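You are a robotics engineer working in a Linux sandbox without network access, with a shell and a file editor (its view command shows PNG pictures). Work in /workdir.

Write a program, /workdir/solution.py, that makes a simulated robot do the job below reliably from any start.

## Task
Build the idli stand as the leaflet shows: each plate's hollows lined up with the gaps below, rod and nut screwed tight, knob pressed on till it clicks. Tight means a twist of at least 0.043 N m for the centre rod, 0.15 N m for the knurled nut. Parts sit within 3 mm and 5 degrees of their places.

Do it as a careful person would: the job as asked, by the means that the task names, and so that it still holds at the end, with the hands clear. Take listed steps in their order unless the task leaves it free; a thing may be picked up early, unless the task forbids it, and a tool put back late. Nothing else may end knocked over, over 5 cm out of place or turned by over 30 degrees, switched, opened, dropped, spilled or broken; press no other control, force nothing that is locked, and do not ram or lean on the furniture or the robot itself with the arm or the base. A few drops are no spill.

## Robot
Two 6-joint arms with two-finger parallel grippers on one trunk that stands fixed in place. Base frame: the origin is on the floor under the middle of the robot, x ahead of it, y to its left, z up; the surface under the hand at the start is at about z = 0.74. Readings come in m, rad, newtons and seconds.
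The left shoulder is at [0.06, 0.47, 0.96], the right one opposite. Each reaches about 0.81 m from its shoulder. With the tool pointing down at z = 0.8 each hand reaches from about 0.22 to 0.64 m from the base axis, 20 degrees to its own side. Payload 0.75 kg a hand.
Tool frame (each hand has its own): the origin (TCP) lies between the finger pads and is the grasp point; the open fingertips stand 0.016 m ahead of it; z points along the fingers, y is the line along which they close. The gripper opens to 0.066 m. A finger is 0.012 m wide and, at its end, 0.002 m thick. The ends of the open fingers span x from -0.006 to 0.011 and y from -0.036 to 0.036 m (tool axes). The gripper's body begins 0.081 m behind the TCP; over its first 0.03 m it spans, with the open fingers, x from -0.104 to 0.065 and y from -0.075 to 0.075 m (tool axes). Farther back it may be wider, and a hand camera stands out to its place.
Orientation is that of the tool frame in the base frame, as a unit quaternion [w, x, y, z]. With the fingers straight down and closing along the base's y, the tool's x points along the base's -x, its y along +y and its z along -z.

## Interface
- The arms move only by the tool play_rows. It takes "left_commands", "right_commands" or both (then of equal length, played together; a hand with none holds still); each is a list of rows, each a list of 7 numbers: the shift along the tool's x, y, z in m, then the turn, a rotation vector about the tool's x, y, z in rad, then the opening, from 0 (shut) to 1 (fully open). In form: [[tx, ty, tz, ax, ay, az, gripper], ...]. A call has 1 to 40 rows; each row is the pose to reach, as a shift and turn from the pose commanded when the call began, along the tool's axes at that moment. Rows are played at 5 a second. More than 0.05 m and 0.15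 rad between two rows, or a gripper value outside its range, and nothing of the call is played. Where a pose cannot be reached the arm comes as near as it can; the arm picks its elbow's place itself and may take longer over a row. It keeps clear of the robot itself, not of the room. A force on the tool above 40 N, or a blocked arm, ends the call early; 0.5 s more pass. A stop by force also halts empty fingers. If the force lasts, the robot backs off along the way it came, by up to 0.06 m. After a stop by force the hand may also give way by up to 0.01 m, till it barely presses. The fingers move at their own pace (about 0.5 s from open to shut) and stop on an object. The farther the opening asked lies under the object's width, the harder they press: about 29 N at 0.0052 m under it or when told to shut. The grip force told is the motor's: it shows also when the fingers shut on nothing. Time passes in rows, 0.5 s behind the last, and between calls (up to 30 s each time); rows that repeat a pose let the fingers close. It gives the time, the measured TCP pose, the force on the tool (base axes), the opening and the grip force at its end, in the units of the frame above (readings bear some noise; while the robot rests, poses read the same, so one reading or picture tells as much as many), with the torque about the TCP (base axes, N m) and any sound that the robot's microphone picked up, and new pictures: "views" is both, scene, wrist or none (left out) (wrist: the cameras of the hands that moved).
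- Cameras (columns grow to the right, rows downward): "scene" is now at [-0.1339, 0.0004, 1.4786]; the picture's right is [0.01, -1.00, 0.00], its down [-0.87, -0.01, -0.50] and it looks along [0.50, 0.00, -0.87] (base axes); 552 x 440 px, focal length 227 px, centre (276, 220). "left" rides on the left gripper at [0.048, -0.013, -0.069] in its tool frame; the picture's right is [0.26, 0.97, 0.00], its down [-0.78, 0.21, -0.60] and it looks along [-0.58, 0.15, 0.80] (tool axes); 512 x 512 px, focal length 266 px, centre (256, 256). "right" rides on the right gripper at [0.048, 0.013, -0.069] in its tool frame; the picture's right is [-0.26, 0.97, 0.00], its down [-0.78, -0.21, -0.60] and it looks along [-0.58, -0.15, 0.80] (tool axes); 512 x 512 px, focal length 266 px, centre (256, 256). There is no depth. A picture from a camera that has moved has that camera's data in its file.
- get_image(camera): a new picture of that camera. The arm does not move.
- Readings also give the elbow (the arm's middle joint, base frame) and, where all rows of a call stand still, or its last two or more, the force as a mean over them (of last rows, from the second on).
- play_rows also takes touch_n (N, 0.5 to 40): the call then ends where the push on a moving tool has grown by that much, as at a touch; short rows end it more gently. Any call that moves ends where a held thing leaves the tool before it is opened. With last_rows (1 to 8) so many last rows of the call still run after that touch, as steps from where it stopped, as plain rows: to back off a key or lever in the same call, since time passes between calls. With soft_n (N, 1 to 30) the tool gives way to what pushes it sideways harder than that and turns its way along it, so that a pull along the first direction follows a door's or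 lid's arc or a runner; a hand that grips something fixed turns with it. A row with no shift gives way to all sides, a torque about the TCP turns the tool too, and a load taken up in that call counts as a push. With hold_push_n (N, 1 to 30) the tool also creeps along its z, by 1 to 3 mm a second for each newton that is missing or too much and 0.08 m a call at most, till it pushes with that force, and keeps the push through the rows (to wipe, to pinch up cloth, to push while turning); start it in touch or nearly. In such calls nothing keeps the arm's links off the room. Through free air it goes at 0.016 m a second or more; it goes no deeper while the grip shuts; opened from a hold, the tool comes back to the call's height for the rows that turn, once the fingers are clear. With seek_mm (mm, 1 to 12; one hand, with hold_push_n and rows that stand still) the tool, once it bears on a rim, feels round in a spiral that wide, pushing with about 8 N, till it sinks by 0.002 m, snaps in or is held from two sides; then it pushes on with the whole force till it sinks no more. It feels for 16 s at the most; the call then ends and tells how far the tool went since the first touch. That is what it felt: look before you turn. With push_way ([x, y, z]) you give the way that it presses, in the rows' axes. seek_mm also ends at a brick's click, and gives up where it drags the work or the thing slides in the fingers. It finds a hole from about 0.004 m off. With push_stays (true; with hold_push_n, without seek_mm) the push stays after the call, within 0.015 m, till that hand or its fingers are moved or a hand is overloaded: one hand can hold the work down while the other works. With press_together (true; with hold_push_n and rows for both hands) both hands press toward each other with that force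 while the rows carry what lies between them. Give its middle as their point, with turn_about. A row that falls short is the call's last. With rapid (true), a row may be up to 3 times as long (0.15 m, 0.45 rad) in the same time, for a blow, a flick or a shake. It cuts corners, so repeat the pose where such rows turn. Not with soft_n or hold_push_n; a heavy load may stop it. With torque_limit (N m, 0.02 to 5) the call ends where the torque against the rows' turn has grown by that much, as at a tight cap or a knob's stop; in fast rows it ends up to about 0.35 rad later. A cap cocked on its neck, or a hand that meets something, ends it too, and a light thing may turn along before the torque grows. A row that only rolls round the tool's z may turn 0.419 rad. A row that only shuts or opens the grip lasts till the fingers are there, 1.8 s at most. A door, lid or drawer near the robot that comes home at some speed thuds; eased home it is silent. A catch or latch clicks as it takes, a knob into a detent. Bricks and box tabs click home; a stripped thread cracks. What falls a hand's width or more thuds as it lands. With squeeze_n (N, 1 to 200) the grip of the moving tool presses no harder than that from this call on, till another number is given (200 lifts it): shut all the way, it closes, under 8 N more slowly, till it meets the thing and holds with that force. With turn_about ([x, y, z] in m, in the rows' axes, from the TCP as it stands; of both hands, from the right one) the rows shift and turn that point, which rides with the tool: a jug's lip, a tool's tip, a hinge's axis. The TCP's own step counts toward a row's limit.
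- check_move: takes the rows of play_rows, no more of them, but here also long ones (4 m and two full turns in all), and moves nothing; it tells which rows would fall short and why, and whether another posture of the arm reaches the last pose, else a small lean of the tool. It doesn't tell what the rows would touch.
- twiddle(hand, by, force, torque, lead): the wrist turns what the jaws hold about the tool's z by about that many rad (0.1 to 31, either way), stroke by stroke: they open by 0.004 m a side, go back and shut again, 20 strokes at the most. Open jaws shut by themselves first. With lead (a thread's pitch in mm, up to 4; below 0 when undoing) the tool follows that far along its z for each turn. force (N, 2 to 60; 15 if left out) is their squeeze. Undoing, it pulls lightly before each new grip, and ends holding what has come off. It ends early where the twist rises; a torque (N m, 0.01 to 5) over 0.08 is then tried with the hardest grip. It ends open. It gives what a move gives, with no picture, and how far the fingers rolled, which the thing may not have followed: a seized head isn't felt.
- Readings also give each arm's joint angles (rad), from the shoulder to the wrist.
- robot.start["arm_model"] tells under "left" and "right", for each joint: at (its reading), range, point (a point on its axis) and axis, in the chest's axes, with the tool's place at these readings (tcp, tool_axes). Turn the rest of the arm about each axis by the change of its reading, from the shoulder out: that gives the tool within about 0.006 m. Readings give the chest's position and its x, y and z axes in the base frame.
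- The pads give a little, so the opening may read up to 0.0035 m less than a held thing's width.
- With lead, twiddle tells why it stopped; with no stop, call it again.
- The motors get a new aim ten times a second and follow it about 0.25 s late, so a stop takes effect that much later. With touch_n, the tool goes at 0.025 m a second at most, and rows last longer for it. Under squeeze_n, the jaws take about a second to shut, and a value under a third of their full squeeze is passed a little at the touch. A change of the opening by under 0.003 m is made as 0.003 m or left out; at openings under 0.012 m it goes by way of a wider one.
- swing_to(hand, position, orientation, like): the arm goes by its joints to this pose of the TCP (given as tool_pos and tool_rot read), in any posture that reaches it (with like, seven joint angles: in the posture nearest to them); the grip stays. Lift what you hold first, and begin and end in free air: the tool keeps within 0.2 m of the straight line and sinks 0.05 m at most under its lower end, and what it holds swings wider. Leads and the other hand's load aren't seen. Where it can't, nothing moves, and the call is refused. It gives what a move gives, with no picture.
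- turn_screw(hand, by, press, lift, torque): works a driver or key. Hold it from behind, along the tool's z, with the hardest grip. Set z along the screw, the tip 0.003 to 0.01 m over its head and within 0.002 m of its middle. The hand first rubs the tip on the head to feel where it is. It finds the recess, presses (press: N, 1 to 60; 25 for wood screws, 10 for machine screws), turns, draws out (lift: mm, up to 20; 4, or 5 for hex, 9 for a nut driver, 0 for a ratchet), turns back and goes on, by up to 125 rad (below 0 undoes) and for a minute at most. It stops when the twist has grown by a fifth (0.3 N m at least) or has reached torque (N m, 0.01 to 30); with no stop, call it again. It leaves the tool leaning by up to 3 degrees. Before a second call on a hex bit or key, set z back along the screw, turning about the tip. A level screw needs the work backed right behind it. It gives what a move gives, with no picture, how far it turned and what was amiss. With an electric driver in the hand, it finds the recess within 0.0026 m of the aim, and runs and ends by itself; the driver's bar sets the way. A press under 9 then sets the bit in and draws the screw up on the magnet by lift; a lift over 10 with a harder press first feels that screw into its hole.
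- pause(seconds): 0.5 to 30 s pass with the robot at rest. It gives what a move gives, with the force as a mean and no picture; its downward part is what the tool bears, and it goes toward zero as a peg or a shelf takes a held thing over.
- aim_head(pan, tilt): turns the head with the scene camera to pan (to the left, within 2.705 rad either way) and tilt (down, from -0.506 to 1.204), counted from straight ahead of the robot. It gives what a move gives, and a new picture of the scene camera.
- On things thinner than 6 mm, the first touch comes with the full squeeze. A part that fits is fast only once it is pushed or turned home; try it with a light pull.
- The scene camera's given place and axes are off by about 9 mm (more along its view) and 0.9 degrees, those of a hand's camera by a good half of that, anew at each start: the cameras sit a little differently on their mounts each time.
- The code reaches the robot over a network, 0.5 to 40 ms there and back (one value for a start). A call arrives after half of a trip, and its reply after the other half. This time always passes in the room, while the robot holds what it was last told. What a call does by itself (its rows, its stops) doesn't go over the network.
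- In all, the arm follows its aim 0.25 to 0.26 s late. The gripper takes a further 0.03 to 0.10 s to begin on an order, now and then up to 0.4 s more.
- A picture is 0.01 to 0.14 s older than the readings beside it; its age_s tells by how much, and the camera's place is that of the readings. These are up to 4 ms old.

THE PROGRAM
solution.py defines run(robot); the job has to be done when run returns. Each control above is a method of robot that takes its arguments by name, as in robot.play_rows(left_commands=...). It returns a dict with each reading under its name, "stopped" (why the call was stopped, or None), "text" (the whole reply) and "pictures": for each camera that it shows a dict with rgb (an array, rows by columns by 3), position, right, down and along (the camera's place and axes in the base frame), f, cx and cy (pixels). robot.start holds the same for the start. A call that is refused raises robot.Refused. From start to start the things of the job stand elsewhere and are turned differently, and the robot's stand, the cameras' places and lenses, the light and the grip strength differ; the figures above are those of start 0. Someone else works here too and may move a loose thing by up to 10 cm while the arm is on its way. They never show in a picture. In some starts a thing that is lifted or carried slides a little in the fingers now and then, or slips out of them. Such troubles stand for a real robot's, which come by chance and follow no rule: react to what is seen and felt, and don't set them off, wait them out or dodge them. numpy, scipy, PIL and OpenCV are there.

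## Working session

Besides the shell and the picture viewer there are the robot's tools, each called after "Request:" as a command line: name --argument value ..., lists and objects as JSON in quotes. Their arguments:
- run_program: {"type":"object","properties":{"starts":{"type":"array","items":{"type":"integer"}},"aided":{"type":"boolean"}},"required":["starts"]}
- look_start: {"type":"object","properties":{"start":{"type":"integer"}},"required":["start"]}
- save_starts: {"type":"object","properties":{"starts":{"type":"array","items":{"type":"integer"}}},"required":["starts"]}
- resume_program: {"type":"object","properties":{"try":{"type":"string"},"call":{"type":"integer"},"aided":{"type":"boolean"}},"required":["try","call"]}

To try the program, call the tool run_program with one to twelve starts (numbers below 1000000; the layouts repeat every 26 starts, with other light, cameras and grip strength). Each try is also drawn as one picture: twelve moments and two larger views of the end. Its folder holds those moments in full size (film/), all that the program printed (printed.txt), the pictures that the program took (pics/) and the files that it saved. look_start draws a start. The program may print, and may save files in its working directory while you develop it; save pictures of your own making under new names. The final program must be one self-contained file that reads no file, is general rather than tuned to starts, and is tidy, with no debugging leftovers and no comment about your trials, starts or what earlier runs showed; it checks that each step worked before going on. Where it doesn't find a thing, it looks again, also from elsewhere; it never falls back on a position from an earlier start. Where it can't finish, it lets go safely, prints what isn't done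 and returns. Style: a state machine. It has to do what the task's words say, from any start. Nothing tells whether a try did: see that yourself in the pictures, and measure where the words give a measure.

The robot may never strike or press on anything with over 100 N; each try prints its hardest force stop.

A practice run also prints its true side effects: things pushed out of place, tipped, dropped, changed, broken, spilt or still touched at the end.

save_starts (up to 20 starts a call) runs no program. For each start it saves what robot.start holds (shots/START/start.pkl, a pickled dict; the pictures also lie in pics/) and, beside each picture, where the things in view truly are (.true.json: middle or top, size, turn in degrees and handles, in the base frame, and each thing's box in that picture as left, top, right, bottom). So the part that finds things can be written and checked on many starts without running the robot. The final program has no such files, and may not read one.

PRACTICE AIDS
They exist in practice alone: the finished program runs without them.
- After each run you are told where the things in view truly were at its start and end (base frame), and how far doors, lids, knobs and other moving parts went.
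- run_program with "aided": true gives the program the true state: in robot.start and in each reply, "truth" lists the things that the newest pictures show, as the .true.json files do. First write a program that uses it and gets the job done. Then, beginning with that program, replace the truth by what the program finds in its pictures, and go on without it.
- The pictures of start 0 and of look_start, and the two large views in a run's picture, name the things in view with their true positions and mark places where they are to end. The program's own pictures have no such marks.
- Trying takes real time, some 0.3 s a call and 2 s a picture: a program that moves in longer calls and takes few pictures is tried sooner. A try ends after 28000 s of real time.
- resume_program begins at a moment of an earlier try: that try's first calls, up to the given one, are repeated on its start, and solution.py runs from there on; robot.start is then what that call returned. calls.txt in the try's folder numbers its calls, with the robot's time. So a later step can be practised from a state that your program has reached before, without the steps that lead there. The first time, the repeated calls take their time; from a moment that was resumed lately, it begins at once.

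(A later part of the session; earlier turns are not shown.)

```bash
cd /workdir; ls; ls src exp runs; wc -l src/*.py exp/*.py
```

```text
alltruth.py
build.py
cal1.py
cal2.py
design.py
dev
dv.py
exp
fing.py
lib.py
m.py
mkcal.py
mont.py
pics
runs
shots
site.py.txt
solution.py
src
start0
t.py
v.py
view
exp:
cal.py
close.py
collect.py
common.py
ctl.py
pl.py
rod.py
step.py
tw.py

runs:
002_start1
004_start0
005_start0
006_start0
006_start5
007_start0
007_start31
008_start0
009_start0
009_start5
010_start0
011_start0
012_start0
013_start16
014_start16
015_start16
016_start16
017_start16
018_start16
019_start16
020_start16
021_start16
022_start27
022_start32
022_start35

src:
00_head.py
10_kin.py
15_view.py
20_arm.py
30_calib.py
35_parts.py
40_route.py
   16 src/00_head.py
  125 src/10_kin.py
   49 src/15_view.py
  186 src/20_arm.py
  112 src/30_calib.py
   96 src/35_parts.py
   83 src/40_route.py
   10 exp/cal.py
   22 exp/close.py
   28 exp/collect.py
   89 exp/common.py
   20 exp/ctl.py
   30 exp/pl.py
   18 exp/rod.py
   10 exp/step.py
   17 exp/tw.py
  911 total
```

```bash
cd /workdir; cat src/00_head.py src/10_kin.py src/15_view.py src/20_arm.py
```

```text
"""Builds the idli stand of the leaflet with two soft-jointed arms."""
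import copy
from dataclasses import dataclass

import cv2
import numpy as np
from scipy import ndimage
from scipy.optimize import least_squares
from scipy.spatial.transform import Rotation

MM = 1e-3
DEG = np.pi / 180
UP = np.array([0.0, 0.0, 1.0])
SIDES = ("left", "right")


# ---------------------------------------------------------------- geometry

def unit(v):
    return v / (np.linalg.norm(v, axis=-1, keepdims=True) + 1e-12)


def wrap(angle, period=2 * np.pi):
    return (angle + period / 2) % period - period / 2


def rot_y(a):
    c, s = np.cos(a), np.sin(a)
    return np.array([[c, 0, s], [0, 1, 0], [-s, 0, c]])


def rot_z(a):
    c, s = np.cos(a), np.sin(a)
    return np.array([[c, -s, 0], [s, c, 0], [0, 0, 1]])


def rot_of(vector):
    return cv2.Rodrigues(np.asarray(vector, float))[0]


def vector_of(rot):
    return Rotation.from_matrix(rot).as_rotvec()


def angle_between(a, b):
    return float(np.arccos(np.clip(unit(a) @ unit(b), -1, 1)))


def turn_onto(a, b):
    """The smallest rotation that takes direction a to direction b."""
    return rot_of(unit(np.cross(a, b)) * angle_between(a, b))


def heading(angle):
    return np.array([np.cos(angle), np.sin(angle), 0.0])


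def bearing(v):
    return float(np.arctan2(v[1], v[0]))


def flat(v):
    """Length of the level part of v."""
    return np.hypot(v[..., 0], v[..., 1])


def at_height(p, z):
    return np.array([p[0], p[1], z])


def tool_rot(yaw, tilt=0.0, roll=0.0):
    """Fingers down, then tipped by tilt so that they point toward yaw."""
    return rot_z(yaw) @ rot_y(np.pi - tilt) @ rot_z(roll)


# -------------------------------------------------------------- kinematics

SHOULDER = {"left": np.array([0.06, 0.47, 0.96]), "right": np.array([0.06, -0.47, 0.96])}
JOINT_SIGN = {"left": np.array([-1.0, 1, 1, -1, 1, -1]), "right": np.ones(6)}
UPPER_ARM = np.array([0.05955, 0.0, 0.3])
FOREARM, HAND = 0.3, 0.1997
JOINT_MIN = np.array([-2.9, -1.7, 0.45, -2.6, 0.22, -2.9])   # clear of stops and singularities
JOINT_MAX = np.array([2.9, 1.16, 2.9, 2.6, 2.1, 2.9])


def chain(side, q):
    """Tool position and rotation, and a point and the axis of every joint."""
    a = q * JOINT_SIGN[side]
    base = rot_z(a[0])
    upper = base @ rot_y(a[1])
    fore = upper @ rot_y(a[2])
    rolled = fore @ rot_z(a[3])
    rot = rolled @ rot_y(a[4]) @ rot_z(a[5])
    shoulder = SHOULDER[side]
    elbow = shoulder + upper @ UPPER_ARM
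    wrist = elbow + fore[:, 2] * FOREARM
    points = np.array([shoulder, shoulder, elbow, wrist, wrist, wrist])
    axes = np.array([UP, base[:, 1], base[:, 1], fore[:, 2], rolled[:, 1], rot[:, 2]])
    return wrist + rot[:, 2] * HAND, rot, points, axes * JOINT_SIGN[side][:, None]


def forward(side, q):
    return chain(side, q)[:2]


def jacobian(side, q, point=np.zeros(3)):
    """Motion of a point of the tool, and the tool's turn, per joint."""
    pos, rot, points, axes = chain(side, q)
    return np.vstack([np.cross(axes, pos + rot @ point - points).T, axes.T])


def inverse(side, pos, rot):
    """Joint angles with the elbow up and the wrist bent down; None if out of reach."""
    wrist = pos - rot[:, 2] * HAND - SHOULDER[side]
    upper, crank = np.linalg.norm(UPPER_ARM), np.arctan2(UPPER_ARM[0], UPPER_ARM[2])
    cosine = (wrist @ wrist - upper ** 2 - FOREARM ** 2) / (2 * upper * FOREARM)
    if abs(cosine) > 1:
        return None
    bend = np.arccos(cosine)
    lean = np.arctan2(flat(wrist), wrist[2]) - np.arctan2(FOREARM * np.sin(bend), upper + FOREARM * cosine)
    m = (rot_z(bearing(wrist)) @ rot_y(lean + bend)).T @ rot
    q = [bearing(wrist), lean - crank, bend + crank, np.arctan2(m[1, 2], m[0, 2]),
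         np.arccos(np.clip(m[2, 2], -1, 1)), np.arctan2(m[2, 1], -m[2, 0])]
    return np.array(q) * JOINT_SIGN[side]


def shoulder_load(side, q):
    """Torque of the arm's own weight about the shoulder, N m."""
    pos, _, points, _ = chain(side, q)
    out = heading(q[0] * JOINT_SIGN[side][0])
    return float((np.array([points[2], points[4], pos]) - points[0]) @ out @ [8.1, 8.1, 3.3])


def joint_slack(side, q):
    """How far each joint sags under its command, and half the band that friction leaves it."""
    load = shoulder_load(side, q)
    sag = np.array([0, 1.0 + 2.4 * load, 9.0, 0, 1.5, 0]) * 1e-3
    band = np.array([2.2, 4.5 + 1.25 * abs(load), 7.0, 2.5, 3.2, 2.5]) * 1e-3
    return sag, band


# ---------------------------------------------------------------- pictures

def camera_axes(picture):
    u, _, v = np.linalg.svd([picture["right"], picture["down"], picture["along"]])
    return u @ v


def sample(image, pixels):
    """The image's values at these pixel positions."""
    pixels = np.asarray(pixels, np.float32) - 0.5
    grid = pixels.reshape(-1, pixels.shape[-2], 2)
    values = cv2.remap(image, grid[..., 0], grid[..., 1], cv2.INTER_LINEAR, borderMode=cv2.BORDER_REPLICATE)
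    return values.reshape(pixels.shape[:-1] + image.shape[2:])


def rising_edges(image, pixels, normals, reach):
    """Along each normal, the offset and the slope of the steepest rise."""
    steps = np.arange(-reach - 1, reach + 1.01, 0.5)
    values = sample(image, pixels[:, None] + normals[:, None] * steps[:, None])
    slopes = values[:, 2:] - values[:, :-2]
    best = slopes[:, 1:-1].argmax(1) + 1
    before, peak, after = (slopes[np.arange(len(best)), best + k] for k in (-1, 0, 1))
    fraction = np.clip((before - after) / (2 * (before - 2 * peak + after) - 1e-9), -1, 1)
    return steps[best + 1] + 0.5 * fraction, peak


class View:
    """A picture and the pose of its camera."""

    def __init__(self, picture, pos, axes):
        self.rgb = picture["rgb"]
        self.f, self.centre = picture["f"], np.array([picture["cx"], picture["cy"]])
        self.pos, self.axes = pos, axes
        self.arm = self.q = None

    def project(self, points):
        local = (points - self.pos) @ self.axes.T
        return self.centre + self.f * local[..., :2] / np.maximum(local[..., 2:], 1e-3)

    def rays(self, pixels):
        level = (np.asarray(pixels) - self.centre) / self.f
        return level @ self.axes[:2] + self.axes[2]

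    def at_level(self, pixels, z):
        """Where the rays through these pixels meet the height z."""
        rays = self.rays(pixels)
        return self.pos + rays * (z - self.pos[2]) / np.minimum(rays[..., 2:], -1e-3)


# -------------------------------------------------------------------- arms

FULL_OPENING = 0.066


class Trouble(Exception):
    """A step did not go as planned."""


class Arm:
    """One arm, moved in true poses: it makes up for joint offsets, sag and friction."""

    def __init__(self, robot, side):
        self.robot, self.side = robot, side
        self.offsets = np.zeros(6)           # true joint angles less the readings
        self.mount_error = np.zeros(6)       # the camera's shift and turn, tool frame
        self.opening = FULL_OPENING
        self.trim = np.zeros((2, 6))         # learnt corrections to both edges of the friction band
        self.way = np.zeros(6)               # the edge that each joint is on, from -1 to 1
        self.sounds = []
        self.note(robot.start)
        self.aim = self.q.copy()
        self.command = forward(side, self.q)
        camera = robot.start["pictures"][side]
        pos, rot = self.command
        self.mount = rot.T @ (camera["position"] - pos), camera_axes(camera) @ rot
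        self.fingers = None                  # the pixels that the open fingers cover

    def note(self, reply):
        """Take in the readings of a reply."""
        side = self.side
        self.reply = reply
        q = np.delete(np.array(reply[side + "_joint angles"]), 2)
        pos, rot = forward(side, q)
        w, x, y, z = reply[side + "_tool_rot"]
        turn = vector_of(Rotation.from_quat([x, y, z, w]).as_matrix() @ rot.T)
        weight = np.r_[[1 / 0.1e-3] * 3, [1 / 0.8e-3] * 3, [1 / 0.8e-3] * 6]
        rows = np.vstack([jacobian(side, q), np.eye(6)]) * weight[:, None]
        miss = np.r_[reply[side + "_tool_pos"] - pos, turn, np.zeros(6)] * weight
        self.q = q + np.linalg.lstsq(rows, miss, rcond=None)[0]
        self.pos, self.rot = self.pose_at(self.q)
        self.gap = reply[side + "_finger_gap"]
        self.force = np.array(reply.get(side + "_mean force", reply[side + "_wrist_force"]))
        self.torque = np.array(reply[side + "_ft_torque"])
        return reply

    def pose_at(self, q):
        return forward(self.side, q + self.offsets)

    def joints_for(self, pos, rot):
        """The readings at which the tool truly has this pose; None if out of reach."""
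        q = inverse(self.side, pos, rot)
        if q is None:
            return None
        q = q - self.offsets
        return q if np.all(q > JOINT_MIN) and np.all(q < JOINT_MAX) else None

    def point(self, local):
        """Where a point that rides with the tool is now."""
        return self.pos + self.rot @ local

    def sync(self):
        """Make the command a known one again, where the arm stands."""
        sag, _ = joint_slack(self.side, self.q)
        q = self.q - sag
        pos, rot = forward(self.side, q)
        x, y, z, w = Rotation.from_matrix(rot).as_quat()
        self.note(self.robot.swing_to(hand=self.side, position=pos.tolist(), orientation=[w, x, y, z],
                                      like=np.insert(q, 2, 0).tolist()))
        self.command, self.aim = (pos, rot), self.q.copy()
        self.way[:], self.trim[:] = 0, 0

    def send(self, poses, **options):
        """Play commanded poses as rows."""
        for first in range(0, len(poses), 40):
            part = poses[first:first + 40]
            pos, rot = self.command
            rows = [[*(rot.T @ (p - pos)).tolist(), *vector_of(rot.T @ r).tolist(),
                     float(np.clip(self.opening / FULL_OPENING, 0, 1))] for p, r in part]
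            reply = self.note(self.robot.play_rows(**{self.side + "_commands": rows}, **options))
            self.command = part[-1]
            if reply["stopped"]:
                self.command, self.aim = forward(self.side, self.q), self.q.copy()
                self.way[:] = 0
                break
        return reply

    def command_for(self, q):
        sag, band = joint_slack(self.side, q)
        trim = (self.trim[0] * (1 - self.way) + self.trim[1] * (1 + self.way)) / 2
        return forward(self.side, q - sag + band * self.way + trim)

    def follow(self, path, hold=1, **options):
        """Go through these joint readings, one a row."""
        poses = []
        for q in path:
            self.way = np.clip(self.way + (q - self.aim) / 0.6e-3, -1, 1)
            self.aim = q
            poses.append(self.command_for(q))
        reply = self.send(poses + poses[-1:] * hold, **options)
        return reply

    def learn(self, gain=0.7):
        """After a move through free air: correct the band's edges by what the joints fell short."""
        miss = gain * np.clip(self.aim - self.q, -0.015, 0.015)
        self.trim[0] += miss * (self.way < -0.99)
        self.trim[1] += miss * (self.way > 0.99)
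        self.aim = self.q.copy()

    def joint_path(self, start, goal, step=0.028):
        """Rows of a move that is straight in the joints."""
        poses = [forward(self.side, start + (goal - start) * t) for t in np.linspace(0, 1, 9)]
        shift = max(np.linalg.norm(a[0] - b[0]) for a, b in zip(poses, poses[1:]))
        turn = max(np.linalg.norm(vector_of(a[1].T @ b[1])) for a, b in zip(poses, poses[1:]))
        count = int(8 * max(shift / step, turn / (3.4 * step), np.abs(goal - start).max() / (40 * step))) + 1
        return [start + (goal - start) * (k + 1) / count for k in range(count)]

    def line_path(self, start, pos, rot, step=0.02):
        """Rows of a straight move of the tool; None if it leaves the reach."""
        p0, r0 = self.pose_at(start)
        turn = vector_of(r0.T @ rot)
        count = int(max(np.linalg.norm(pos - p0) / step, np.linalg.norm(turn) / (4 * step))) + 1
        path = [start]
        for t in np.arange(1, count + 1) / count:
            q = self.joints_for(p0 + (pos - p0) * t, r0 @ rot_of(turn * t))
                return None
            path.append(q)
        return path[1:]

    def line(self, pos, rot, step=0.02, hold=1, free=True, **options):
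        path = self.line_path(self.aim, pos, rot, step)
        if path is None:
            raise Trouble("a straight move is out of reach")
        reply = self.follow(path, hold, **options)
        if free:
            self.learn()
        return reply

    def settle(self, pos, rot, within=(0.6 * MM, 0.6 * MM, 1.0 * MM), tries=8):
        """Bring the tool onto a pose by small steps, sparing reversals of the heavy joints."""
        within = np.asarray(within)
        for _ in range(tries):
            miss = pos - self.pos
            if np.all(np.abs(miss) < within):
                break
            weight = np.r_[2 / within, [1 / (0.5 * DEG)] * 3]
            rows = jacobian(self.side, self.q + self.offsets) * weight[:, None]
            wanted = np.r_[miss, vector_of(rot @ self.rot.T)] * weight
            ease = np.full(6, 10e-3)
            band = joint_slack(self.side, self.q)[1]
            for _ in range(3):
                step = np.linalg.lstsq(np.vstack([rows, np.diag(1 / ease)]), np.r_[wanted, np.zeros(6)], rcond=None)[0]
                ease = np.where(step * self.way < 0, np.minimum(ease, 2e-5 / band), ease)
            moving = np.abs(step) > 0.5e-3
            turned = moving & (np.sign(step) != self.way)
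            self.way = np.where(moving, np.sign(step), self.way)
            self.trim[(self.way > 0).astype(int), range(6)] -= 0.1 * band * self.way * turned
            self.aim = self.q + step * moving
            self.follow([self.aim])
            self.learn()
        return pos - self.pos

    def rest(self, rows=2):
        return self.send([self.command] * rows)

    def grip(self, opening, rows=3, **options):
        self.opening = opening
        return self.send([self.command] * rows, **options)

    def camera_at(self, q):
        pos, rot = self.pose_at(q)
        place, axes = self.camera_in_tool()
        return pos + rot @ place, axes @ rot.T

    def camera_in_tool(self):
        return self.mount[0] + self.mount_error[:3], rot_of(self.mount_error[3:]) @ self.mount[1]

    def look(self):
        """Hold still and take a picture."""
        picture = self.send([self.command], views="wrist")["pictures"][self.side]
        view = View(picture, *self.camera_at(self.q))
        view.arm, view.q = self, self.q.copy()
        return view
```

```bash
cd /workdir; cat src/30_calib.py src/35_parts.py src/40_route.py
```

```text
# ------------------------------------------------------------- calibration

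TABLE_Z, BOARD_Z = 0.740, 0.752
FELT_HALF = np.array([0.166, 0.426])
PARKED = np.array([-0.15, -0.6, 2.0, 0.0, 1.5, 0.0])
SURVEY = np.array([[-0.57, 0.21, 1.34, 0.73, 1.83, 0.60], [0.37, 0.50, 0.75, 0.53, 1.93, 0.50],
                   [0.83, 0.23, 1.24, -0.06, 1.26, 2.20], [0.67, -0.07, 1.80, 0.50, 1.59, 1.00],
                   [0.82, 0.22, 1.35, -0.60, 1.18, -1.00], [0.55, 0.47, 0.95, -0.69, 1.91, -1.67],
                   [0.03, 0.23, 1.24, -0.03, 1.19, -2.20], [0.27, 0.36, 1.11, -0.61, 1.65, -0.92]])


def greenness(rgb):
    smooth = cv2.GaussianBlur(rgb.astype(np.float32), (0, 0), 0.8)
    return smooth, (smooth[..., 1] - smooth[..., 0]) / (smooth[..., 1] + smooth[..., 0] + 10)


def felt_edges(rgb):
    """Pixels where the green felt ends on wood."""
    smooth, green = greenness(rgb)
    mask = cv2.morphologyEx((green > 0.02).astype(np.uint8), cv2.MORPH_OPEN, np.ones((3, 3), np.uint8))
    outlines = [c[:, 0] for c in cv2.findContours(mask, cv2.RETR_EXTERNAL, cv2.CHAIN_APPROX_NONE)[0] if len(c) > 60]
    if not outlines:
        return np.zeros((0, 2))
    pixels = np.concatenate(outlines)[::4] + 0.5
    soft = cv2.GaussianBlur(green, (0, 0), 1.5)
    normals = -unit(sample(np.dstack(np.gradient(soft)[::-1]), pixels))
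    across = pixels[:, None] + normals[:, None] * np.arange(-4, 5)[:, None]
    shade = sample(green, across)
    good = ((shade[:, 0] > 0.06) & (shade[:, -1] < -0.06) & (sample(smooth.sum(2), across).min(1) > 70)
            & (pixels.min(1) > 6) & np.all(pixels < np.array(rgb.shape[1::-1]) - 6, axis=1))
    offsets, _ = rising_edges(smooth[..., 0] - smooth[..., 1], pixels, normals, 2.5)
    return (pixels + normals * offsets[:, None])[good]


def felt_misses(view, pixels, board):
    """How far, in pixels, each point lies from the nearest of the felt's four edges."""
    rays, axes, middle = view.rays(pixels), rot_z(board[2]).T, at_height(board, BOARD_Z)
    planes = np.array([np.cross(middle + sign * FELT_HALF[k] * axes[k] - view.pos, axes[1 - k])
                       for k in (0, 1) for sign in (-1, 1)])
    misses = rays @ planes.T * view.f / flat(planes @ view.axes.T)
    return misses[np.arange(len(rays)), np.abs(misses).argmin(1)]


def find_board(view):
    """The board's rough place (x, y, turn) in the scene picture; None if it doesn't show."""
    smooth, green = greenness(view.rgb)
    mask = (green > 0.08) & (smooth[..., 1] > smooth[..., 2])
    points = view.at_level(np.argwhere(ndimage.binary_opening(mask))[:, ::-1] + 0.5, BOARD_Z)
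    points = points[(np.abs(points[:, 0] - 0.5) < 0.35) & (np.abs(points[:, 1]) < 0.7)]
    if len(points) < 500:
        return None
    return np.r_[np.percentile(points[:, :2], [1, 99], axis=0).mean(0), 0.0]


def finger_edges():
    """Points on the outline of the open fingers, with a second point along the edge for each."""
    points, ahead = [], []
    for side in (-1, 1):
        corner = np.array([-1.7, 33 * side, 16.0])
        for direction, places in (([1, 0, 0], (2, 3.5, 5, 6.5)), ([-0.39, 0.115 * side, -1], (6, 12, 18, 24))):
            points += [corner + np.array(direction) * t for t in places]
            ahead += [corner + np.array(direction) * (t + 1) for t in places]
    return np.array(points) * MM, np.array(ahead) * MM


def calibrate(views, board):
    """Fit joint offsets, camera mounts and the board's place to the felt's edges and the fingers."""
    arms = list({view.arm.side: view.arm for view in views}.values())
    edges = [felt_edges(view.rgb) for view in views]
    spread = np.r_[np.tile([0.04] * 6 + [0.008] * 3 + [0.01] * 3, len(arms)), 0.03, 0.03, 0.02]
    points, ahead = finger_edges()
    seen = {}

    def hand_view(arm):
        view = copy.copy(next(v for v in views if v.arm is arm))
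        view.pos, view.axes = arm.camera_in_tool()
        return view

    def misses(x):
        x = x * spread
        for k, arm in enumerate(arms):
            arm.offsets, arm.mount_error = x[12 * k:12 * k + 6], x[12 * k + 6:12 * k + 12]
        result = [2 * x / spread]
        for view, pixels in zip(views, edges):
            view.pos, view.axes = view.arm.camera_at(view.q)
            result.append(felt_misses(view, pixels, board + x[-3:]))
        for arm, (pixels, normals) in seen.items():
            result.append(((hand_view(arm).project(points) - pixels) * normals).sum(1))
        return np.concatenate(result)

    x = np.zeros(len(spread))
    for scale in (10, 3, 1):
        x = least_squares(misses, x, loss="cauchy", f_scale=scale, max_nfev=12).x
    misses(x)
    for arm in arms:
        mean = np.mean([view.rgb.sum(2) for view in views if view.arm is arm], axis=0).astype(np.float32)
        view = hand_view(arm)
        pixels = view.project(points)
        normals = unit(view.project(ahead) - pixels)[:, ::-1] * [1, -1]
        inner = view.project(points * [0, 1, 0] + [0.004, 0, 0.006])
        normals *= np.sign(((pixels - inner) * normals).sum(1))[:, None]
        offsets, _ = rising_edges(cv2.GaussianBlur(mean, (0, 0), 1), pixels, normals, 12)
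        seen[arm] = pixels + normals * offsets[:, None], normals
    for scale in (3, 1):
        x = least_squares(misses, x, loss="cauchy", f_scale=scale, max_nfev=12).x
    miss = misses(x)
    print("cal", np.median(np.abs(miss)).round(2), miss[-32:].reshape(8, 4).mean(1).round(1))
    for arm in arms:
        arm.note(arm.reply)
    return board + (x * spread)[-3:], float(np.median(np.abs(miss)))


# ------------------------------------------------------------------- parts

@dataclass(frozen=True)
class Kind:
    """A sort of part. Its origin is the middle of the cylinder that the fingers hold."""
    name: str
    radius: float            # of that cylinder
    below: float             # from the origin down to the face that seats on the stand
    above: float             # from the origin up to the top
    rest: float              # height of the origin over what the part stands on
    extent: float            # radius of the whole part
    lift: float              # the fingers hold it this far over the origin
    period: float = 0.0      # turn after which it looks the same; 0 if round
    two_ways: bool = False   # fits either way up


FOOT = Kind("foot", 12 * MM, 22 * MM, 6 * MM, 22 * MM, 70 * MM, 3 * MM, 120 * DEG)
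ROD = Kind("rod", 4 * MM, 150 * MM, 35 * MM, 150 * MM, 10 * MM, 0.0)
PLATE = Kind("plate", 11 * MM, 6 * MM, 6 * MM, 18 * MM, 73 * MM, 3 * MM, 120 * DEG)
SLEEVE = Kind("sleeve", 8 * MM, 7.5 * MM, 7.5 * MM, 7.5 * MM, 8 * MM, 2 * MM, two_ways=True)
WASHER = Kind("washer", 11 * MM, 1 * MM, 1 * MM, 11 * MM, 11 * MM, 0.0, two_ways=True)
NUT = Kind("nut", 14 * MM, 6 * MM, 6 * MM, 6 * MM, 14 * MM, 3 * MM, two_ways=True)
KNOB = Kind("knob", 15 * MM, 20.5 * MM, 6.5 * MM, 20.5 * MM, 15 * MM, 0.0)


class Part:
    """One thing and its pose; the frame's z is its axis, its x points to a leg or a hollow."""

    def __init__(self, kind, pos, rot=None):
        self.kind, self.pos, self.rot = kind, np.array(pos, float), np.eye(3) if rot is None else rot

    @property
    def axis(self):
        return self.rot[:, 2]

    @property
    def yaw(self):
        return bearing(self.rot[:, 0])

    def spheres(self):
        """Spheres (x, y, z, radius) that fill the part, in its own frame."""
        if self.kind is PLATE:
            ring = [[*(r * heading(a)[:2]), -0.008, 0.012] for r, count in ((0.062, 18), (0.035, 9))
                    for a in np.arange(count) * 2 * np.pi / count]
            return np.array(ring + [[0, 0, -0.004, 0.012]])
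        if self.kind is FOOT:
            legs = [[*(r * heading(a)[:2]), -0.015, 0.01] for r in (0.03, 0.046, 0.062) for a in np.arange(3) * 120 * DEG]
            return np.array(legs + [[0, 0, -0.005, 0.013]])
        if self.kind is ROD:
            return np.array([[0, 0, z, 0.007] for z in np.linspace(-0.143, 0.03, 13)])
        return np.array([[0, 0, 0, self.kind.radius + 2 * MM]])

    def columns(self):
        """Upright cylinders (x, y, radius, top) that cover the part."""
        if self.kind is ROD and self.axis[2] > 0.9:
            return np.array([[*self.pos[:2], 0.006, self.pos[2] + ROD.above]])
        spheres = self.spheres()
        centres = self.pos + spheres[:, :3] @ self.rot.T
        rise = 0.3 if self.kind in (PLATE, FOOT) else 1.0
        tops = centres[:, 2] + spheres[:, 3] * np.r_[[rise] * (len(spheres) - 1), 0.9]
        return np.c_[centres[:, :2], spheres[:, 3], tops]


class World:
    """The board and what lies about on it."""

    def __init__(self, board):
        self.board = board
        self.loose = []                      # parts that lie about
        self.built = []                      # parts of the stand, from the foot up
        self.posts = np.zeros((0, 4))        # pegs and the rod's socket, as columns

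    def on_board(self, points, margin=0.0):
        local = (points[..., :2] - self.board[:2]) @ rot_z(self.board[2])[:2, :2]
        return np.all(np.abs(local) < FELT_HALF + 4 * MM + margin, axis=-1)

    def floor(self, points, margin=0.0):
        return np.where(self.on_board(points, margin), BOARD_Z, TABLE_Z)

    def columns(self, ignore=()):
        return np.vstack([self.posts] + [p.columns() for p in self.loose + self.built if p not in ignore])

    def room(self, spheres, columns):
        """The least distance of these spheres from the table, the leaflet and the columns."""
        centres, radii = spheres[:, :3], spheres[:, 3]
        floor = centres[:, 2] - self.floor(centres, 2 * MM)
        leaflet = np.hypot(np.maximum(self.board[0] + LEAFLET_BEHIND - centres[:, 0], 0),
                           np.maximum(centres[:, 2] - LEAFLET_TOP, 0))
        aside = np.maximum(flat(centres[:, None, :2] - columns[:, :2]) - columns[:, 2], 0)
        things = np.hypot(aside, np.maximum(centres[:, 2:] - columns[:, 3], 0)).min(1, initial=1.0)
        return float((np.minimum(np.minimum(floor, leaflet), things) - radii).min())


LEAFLET_BEHIND, LEAFLET_TOP = 0.255, 1.03


# ------------------------------------------------------------------ routes

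GRIP = np.array([0.0035, 0.0, 0.011])        # the spot between the fingertips that holds things
HAND_BODY = np.array([[x, y, -0.098, 0.022] for x in (-0.02, 0.007) for y in (-0.058, -0.029, 0, 0.029, 0.058)]
                     + [[-0.088, y, -0.113, 0.023] for y in (-0.008, 0.008)]
                     + [[-0.062, 0, -0.134, 0.025], [0, 0, -0.125, 0.042], [0, 0, -0.16, 0.042]])
VIEW_RAY = unit(np.array([0.0, -0.45, 1.0]))  # where in the picture the fingers hide least


def arm_spheres(arm, q, opening, load=None):
    """Spheres that fill the forearm, the hand and what it holds."""
    pos, rot, points, _ = chain(arm.side, q + arm.offsets)
    fingers = [[x, sign * (opening / 2 + y), z, r] for sign in (-1, 1) for x, y, z, r in
               ((0.003, 0.002, 0.011, 0.005), (0.001, 0.004, -0.002, 0.009),
                (-0.003, 0.009, -0.022, 0.017), (-0.006, 0.016, -0.05, 0.027))]
    camera = [0.051, arm.mount[0][1], -0.082, 0.02]
    local = np.vstack([fingers, camera, HAND_BODY] + ([] if load is None else [load]))
    forearm = [[*(points[4] + (points[2] - points[4]) * t), 0.045] for t in np.linspace(0, 1, 7)]
    return np.vstack([np.c_[pos + local[:, :3] @ rot.T, local[:, 3]], forearm])


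def raised(arm, q, z):
    """The same posture with the tool lifted to z, drawn in as far as reach demands."""
    pos, rot = arm.pose_at(q)
    inward = unit(at_height(SHOULDER[arm.side] - pos, 0))
    for back in np.arange(0, 0.2, 0.015):
        lifted = arm.joints_for(at_height(pos, max(z, pos[2])) + inward * back, rot)
        if lifted is not None and np.abs(lifted - q)[3:].max() < 1.5:
            return lifted
    lifted = q.copy()
    lifted[1] -= max(z - pos[2], 0) / flat(pos - SHOULDER[arm.side])
    return lifted


def route(arm, world, goal, load=None):
    """Rows that take the arm to these joints clear of everything; None if there are none."""
    columns = world.columns()

    def room(q):
        return world.room(arm_spheres(arm, q, max(arm.opening, arm.gap), load), columns)

    def leg(start, end):
        if np.abs(end - start).max() < 1e-3:
            return []
        straight = arm.line_path(start, *arm.pose_at(end), step=0.028)
        return straight or arm.joint_path(start, end)

    first, last = min(room(arm.aim) - 3 * MM, 0.025), min(room(goal) - 3 * MM, 0.025)
    for z in (0.0, 0.85, 0.9, 0.96, 1.02, 1.08, 1.14, 1.2):
        up, down = raised(arm, arm.aim, z), raised(arm, goal, z)
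        across = arm.joint_path(up, down)
        rise, sink = leg(arm.aim, up), leg(down, goal)
        wanted = 0.025 if z or len(across) > 3 else min(first, last)
        if (all(room(q) > wanted for q in across[:-1]) and all(room(q) > first for q in rise)
                and all(room(q) > last for q in sink)):
            return rise + across + sink
    return None


def travel(arm, world, goal, load=None):
    path = route(arm, world, goal, load)
    if path is None:
        raise Trouble("no clear way for the %s arm" % arm.side)
    arm.trim[:] = 0
    arm.follow(path)
    arm.learn()


def viewpoints(arm, world, target, distance, lowest=35 * DEG):
    """Clear postures that look at the target, each with the direction of its view."""
    place, axes = arm.camera_in_tool()
    outward, columns, found = bearing(target - SHOULDER[arm.side]), world.columns(), []
    for yaw in outward + np.arange(-1.5, 1.51, 0.25):
        for tilt in (-0.15, 0.05, 0.25, 0.45, 0.65):
            rot = tool_rot(yaw, tilt)
            ray = rot @ (VIEW_RAY @ axes)
            q = arm.joints_for(target - ray * distance - rot @ place, rot)
            if (q is not None and -ray[2] > np.sin(lowest)
                    and world.room(arm_spheres(arm, q, FULL_OPENING), columns) > 0.02):
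                found.append((q, ray))
    return found
```

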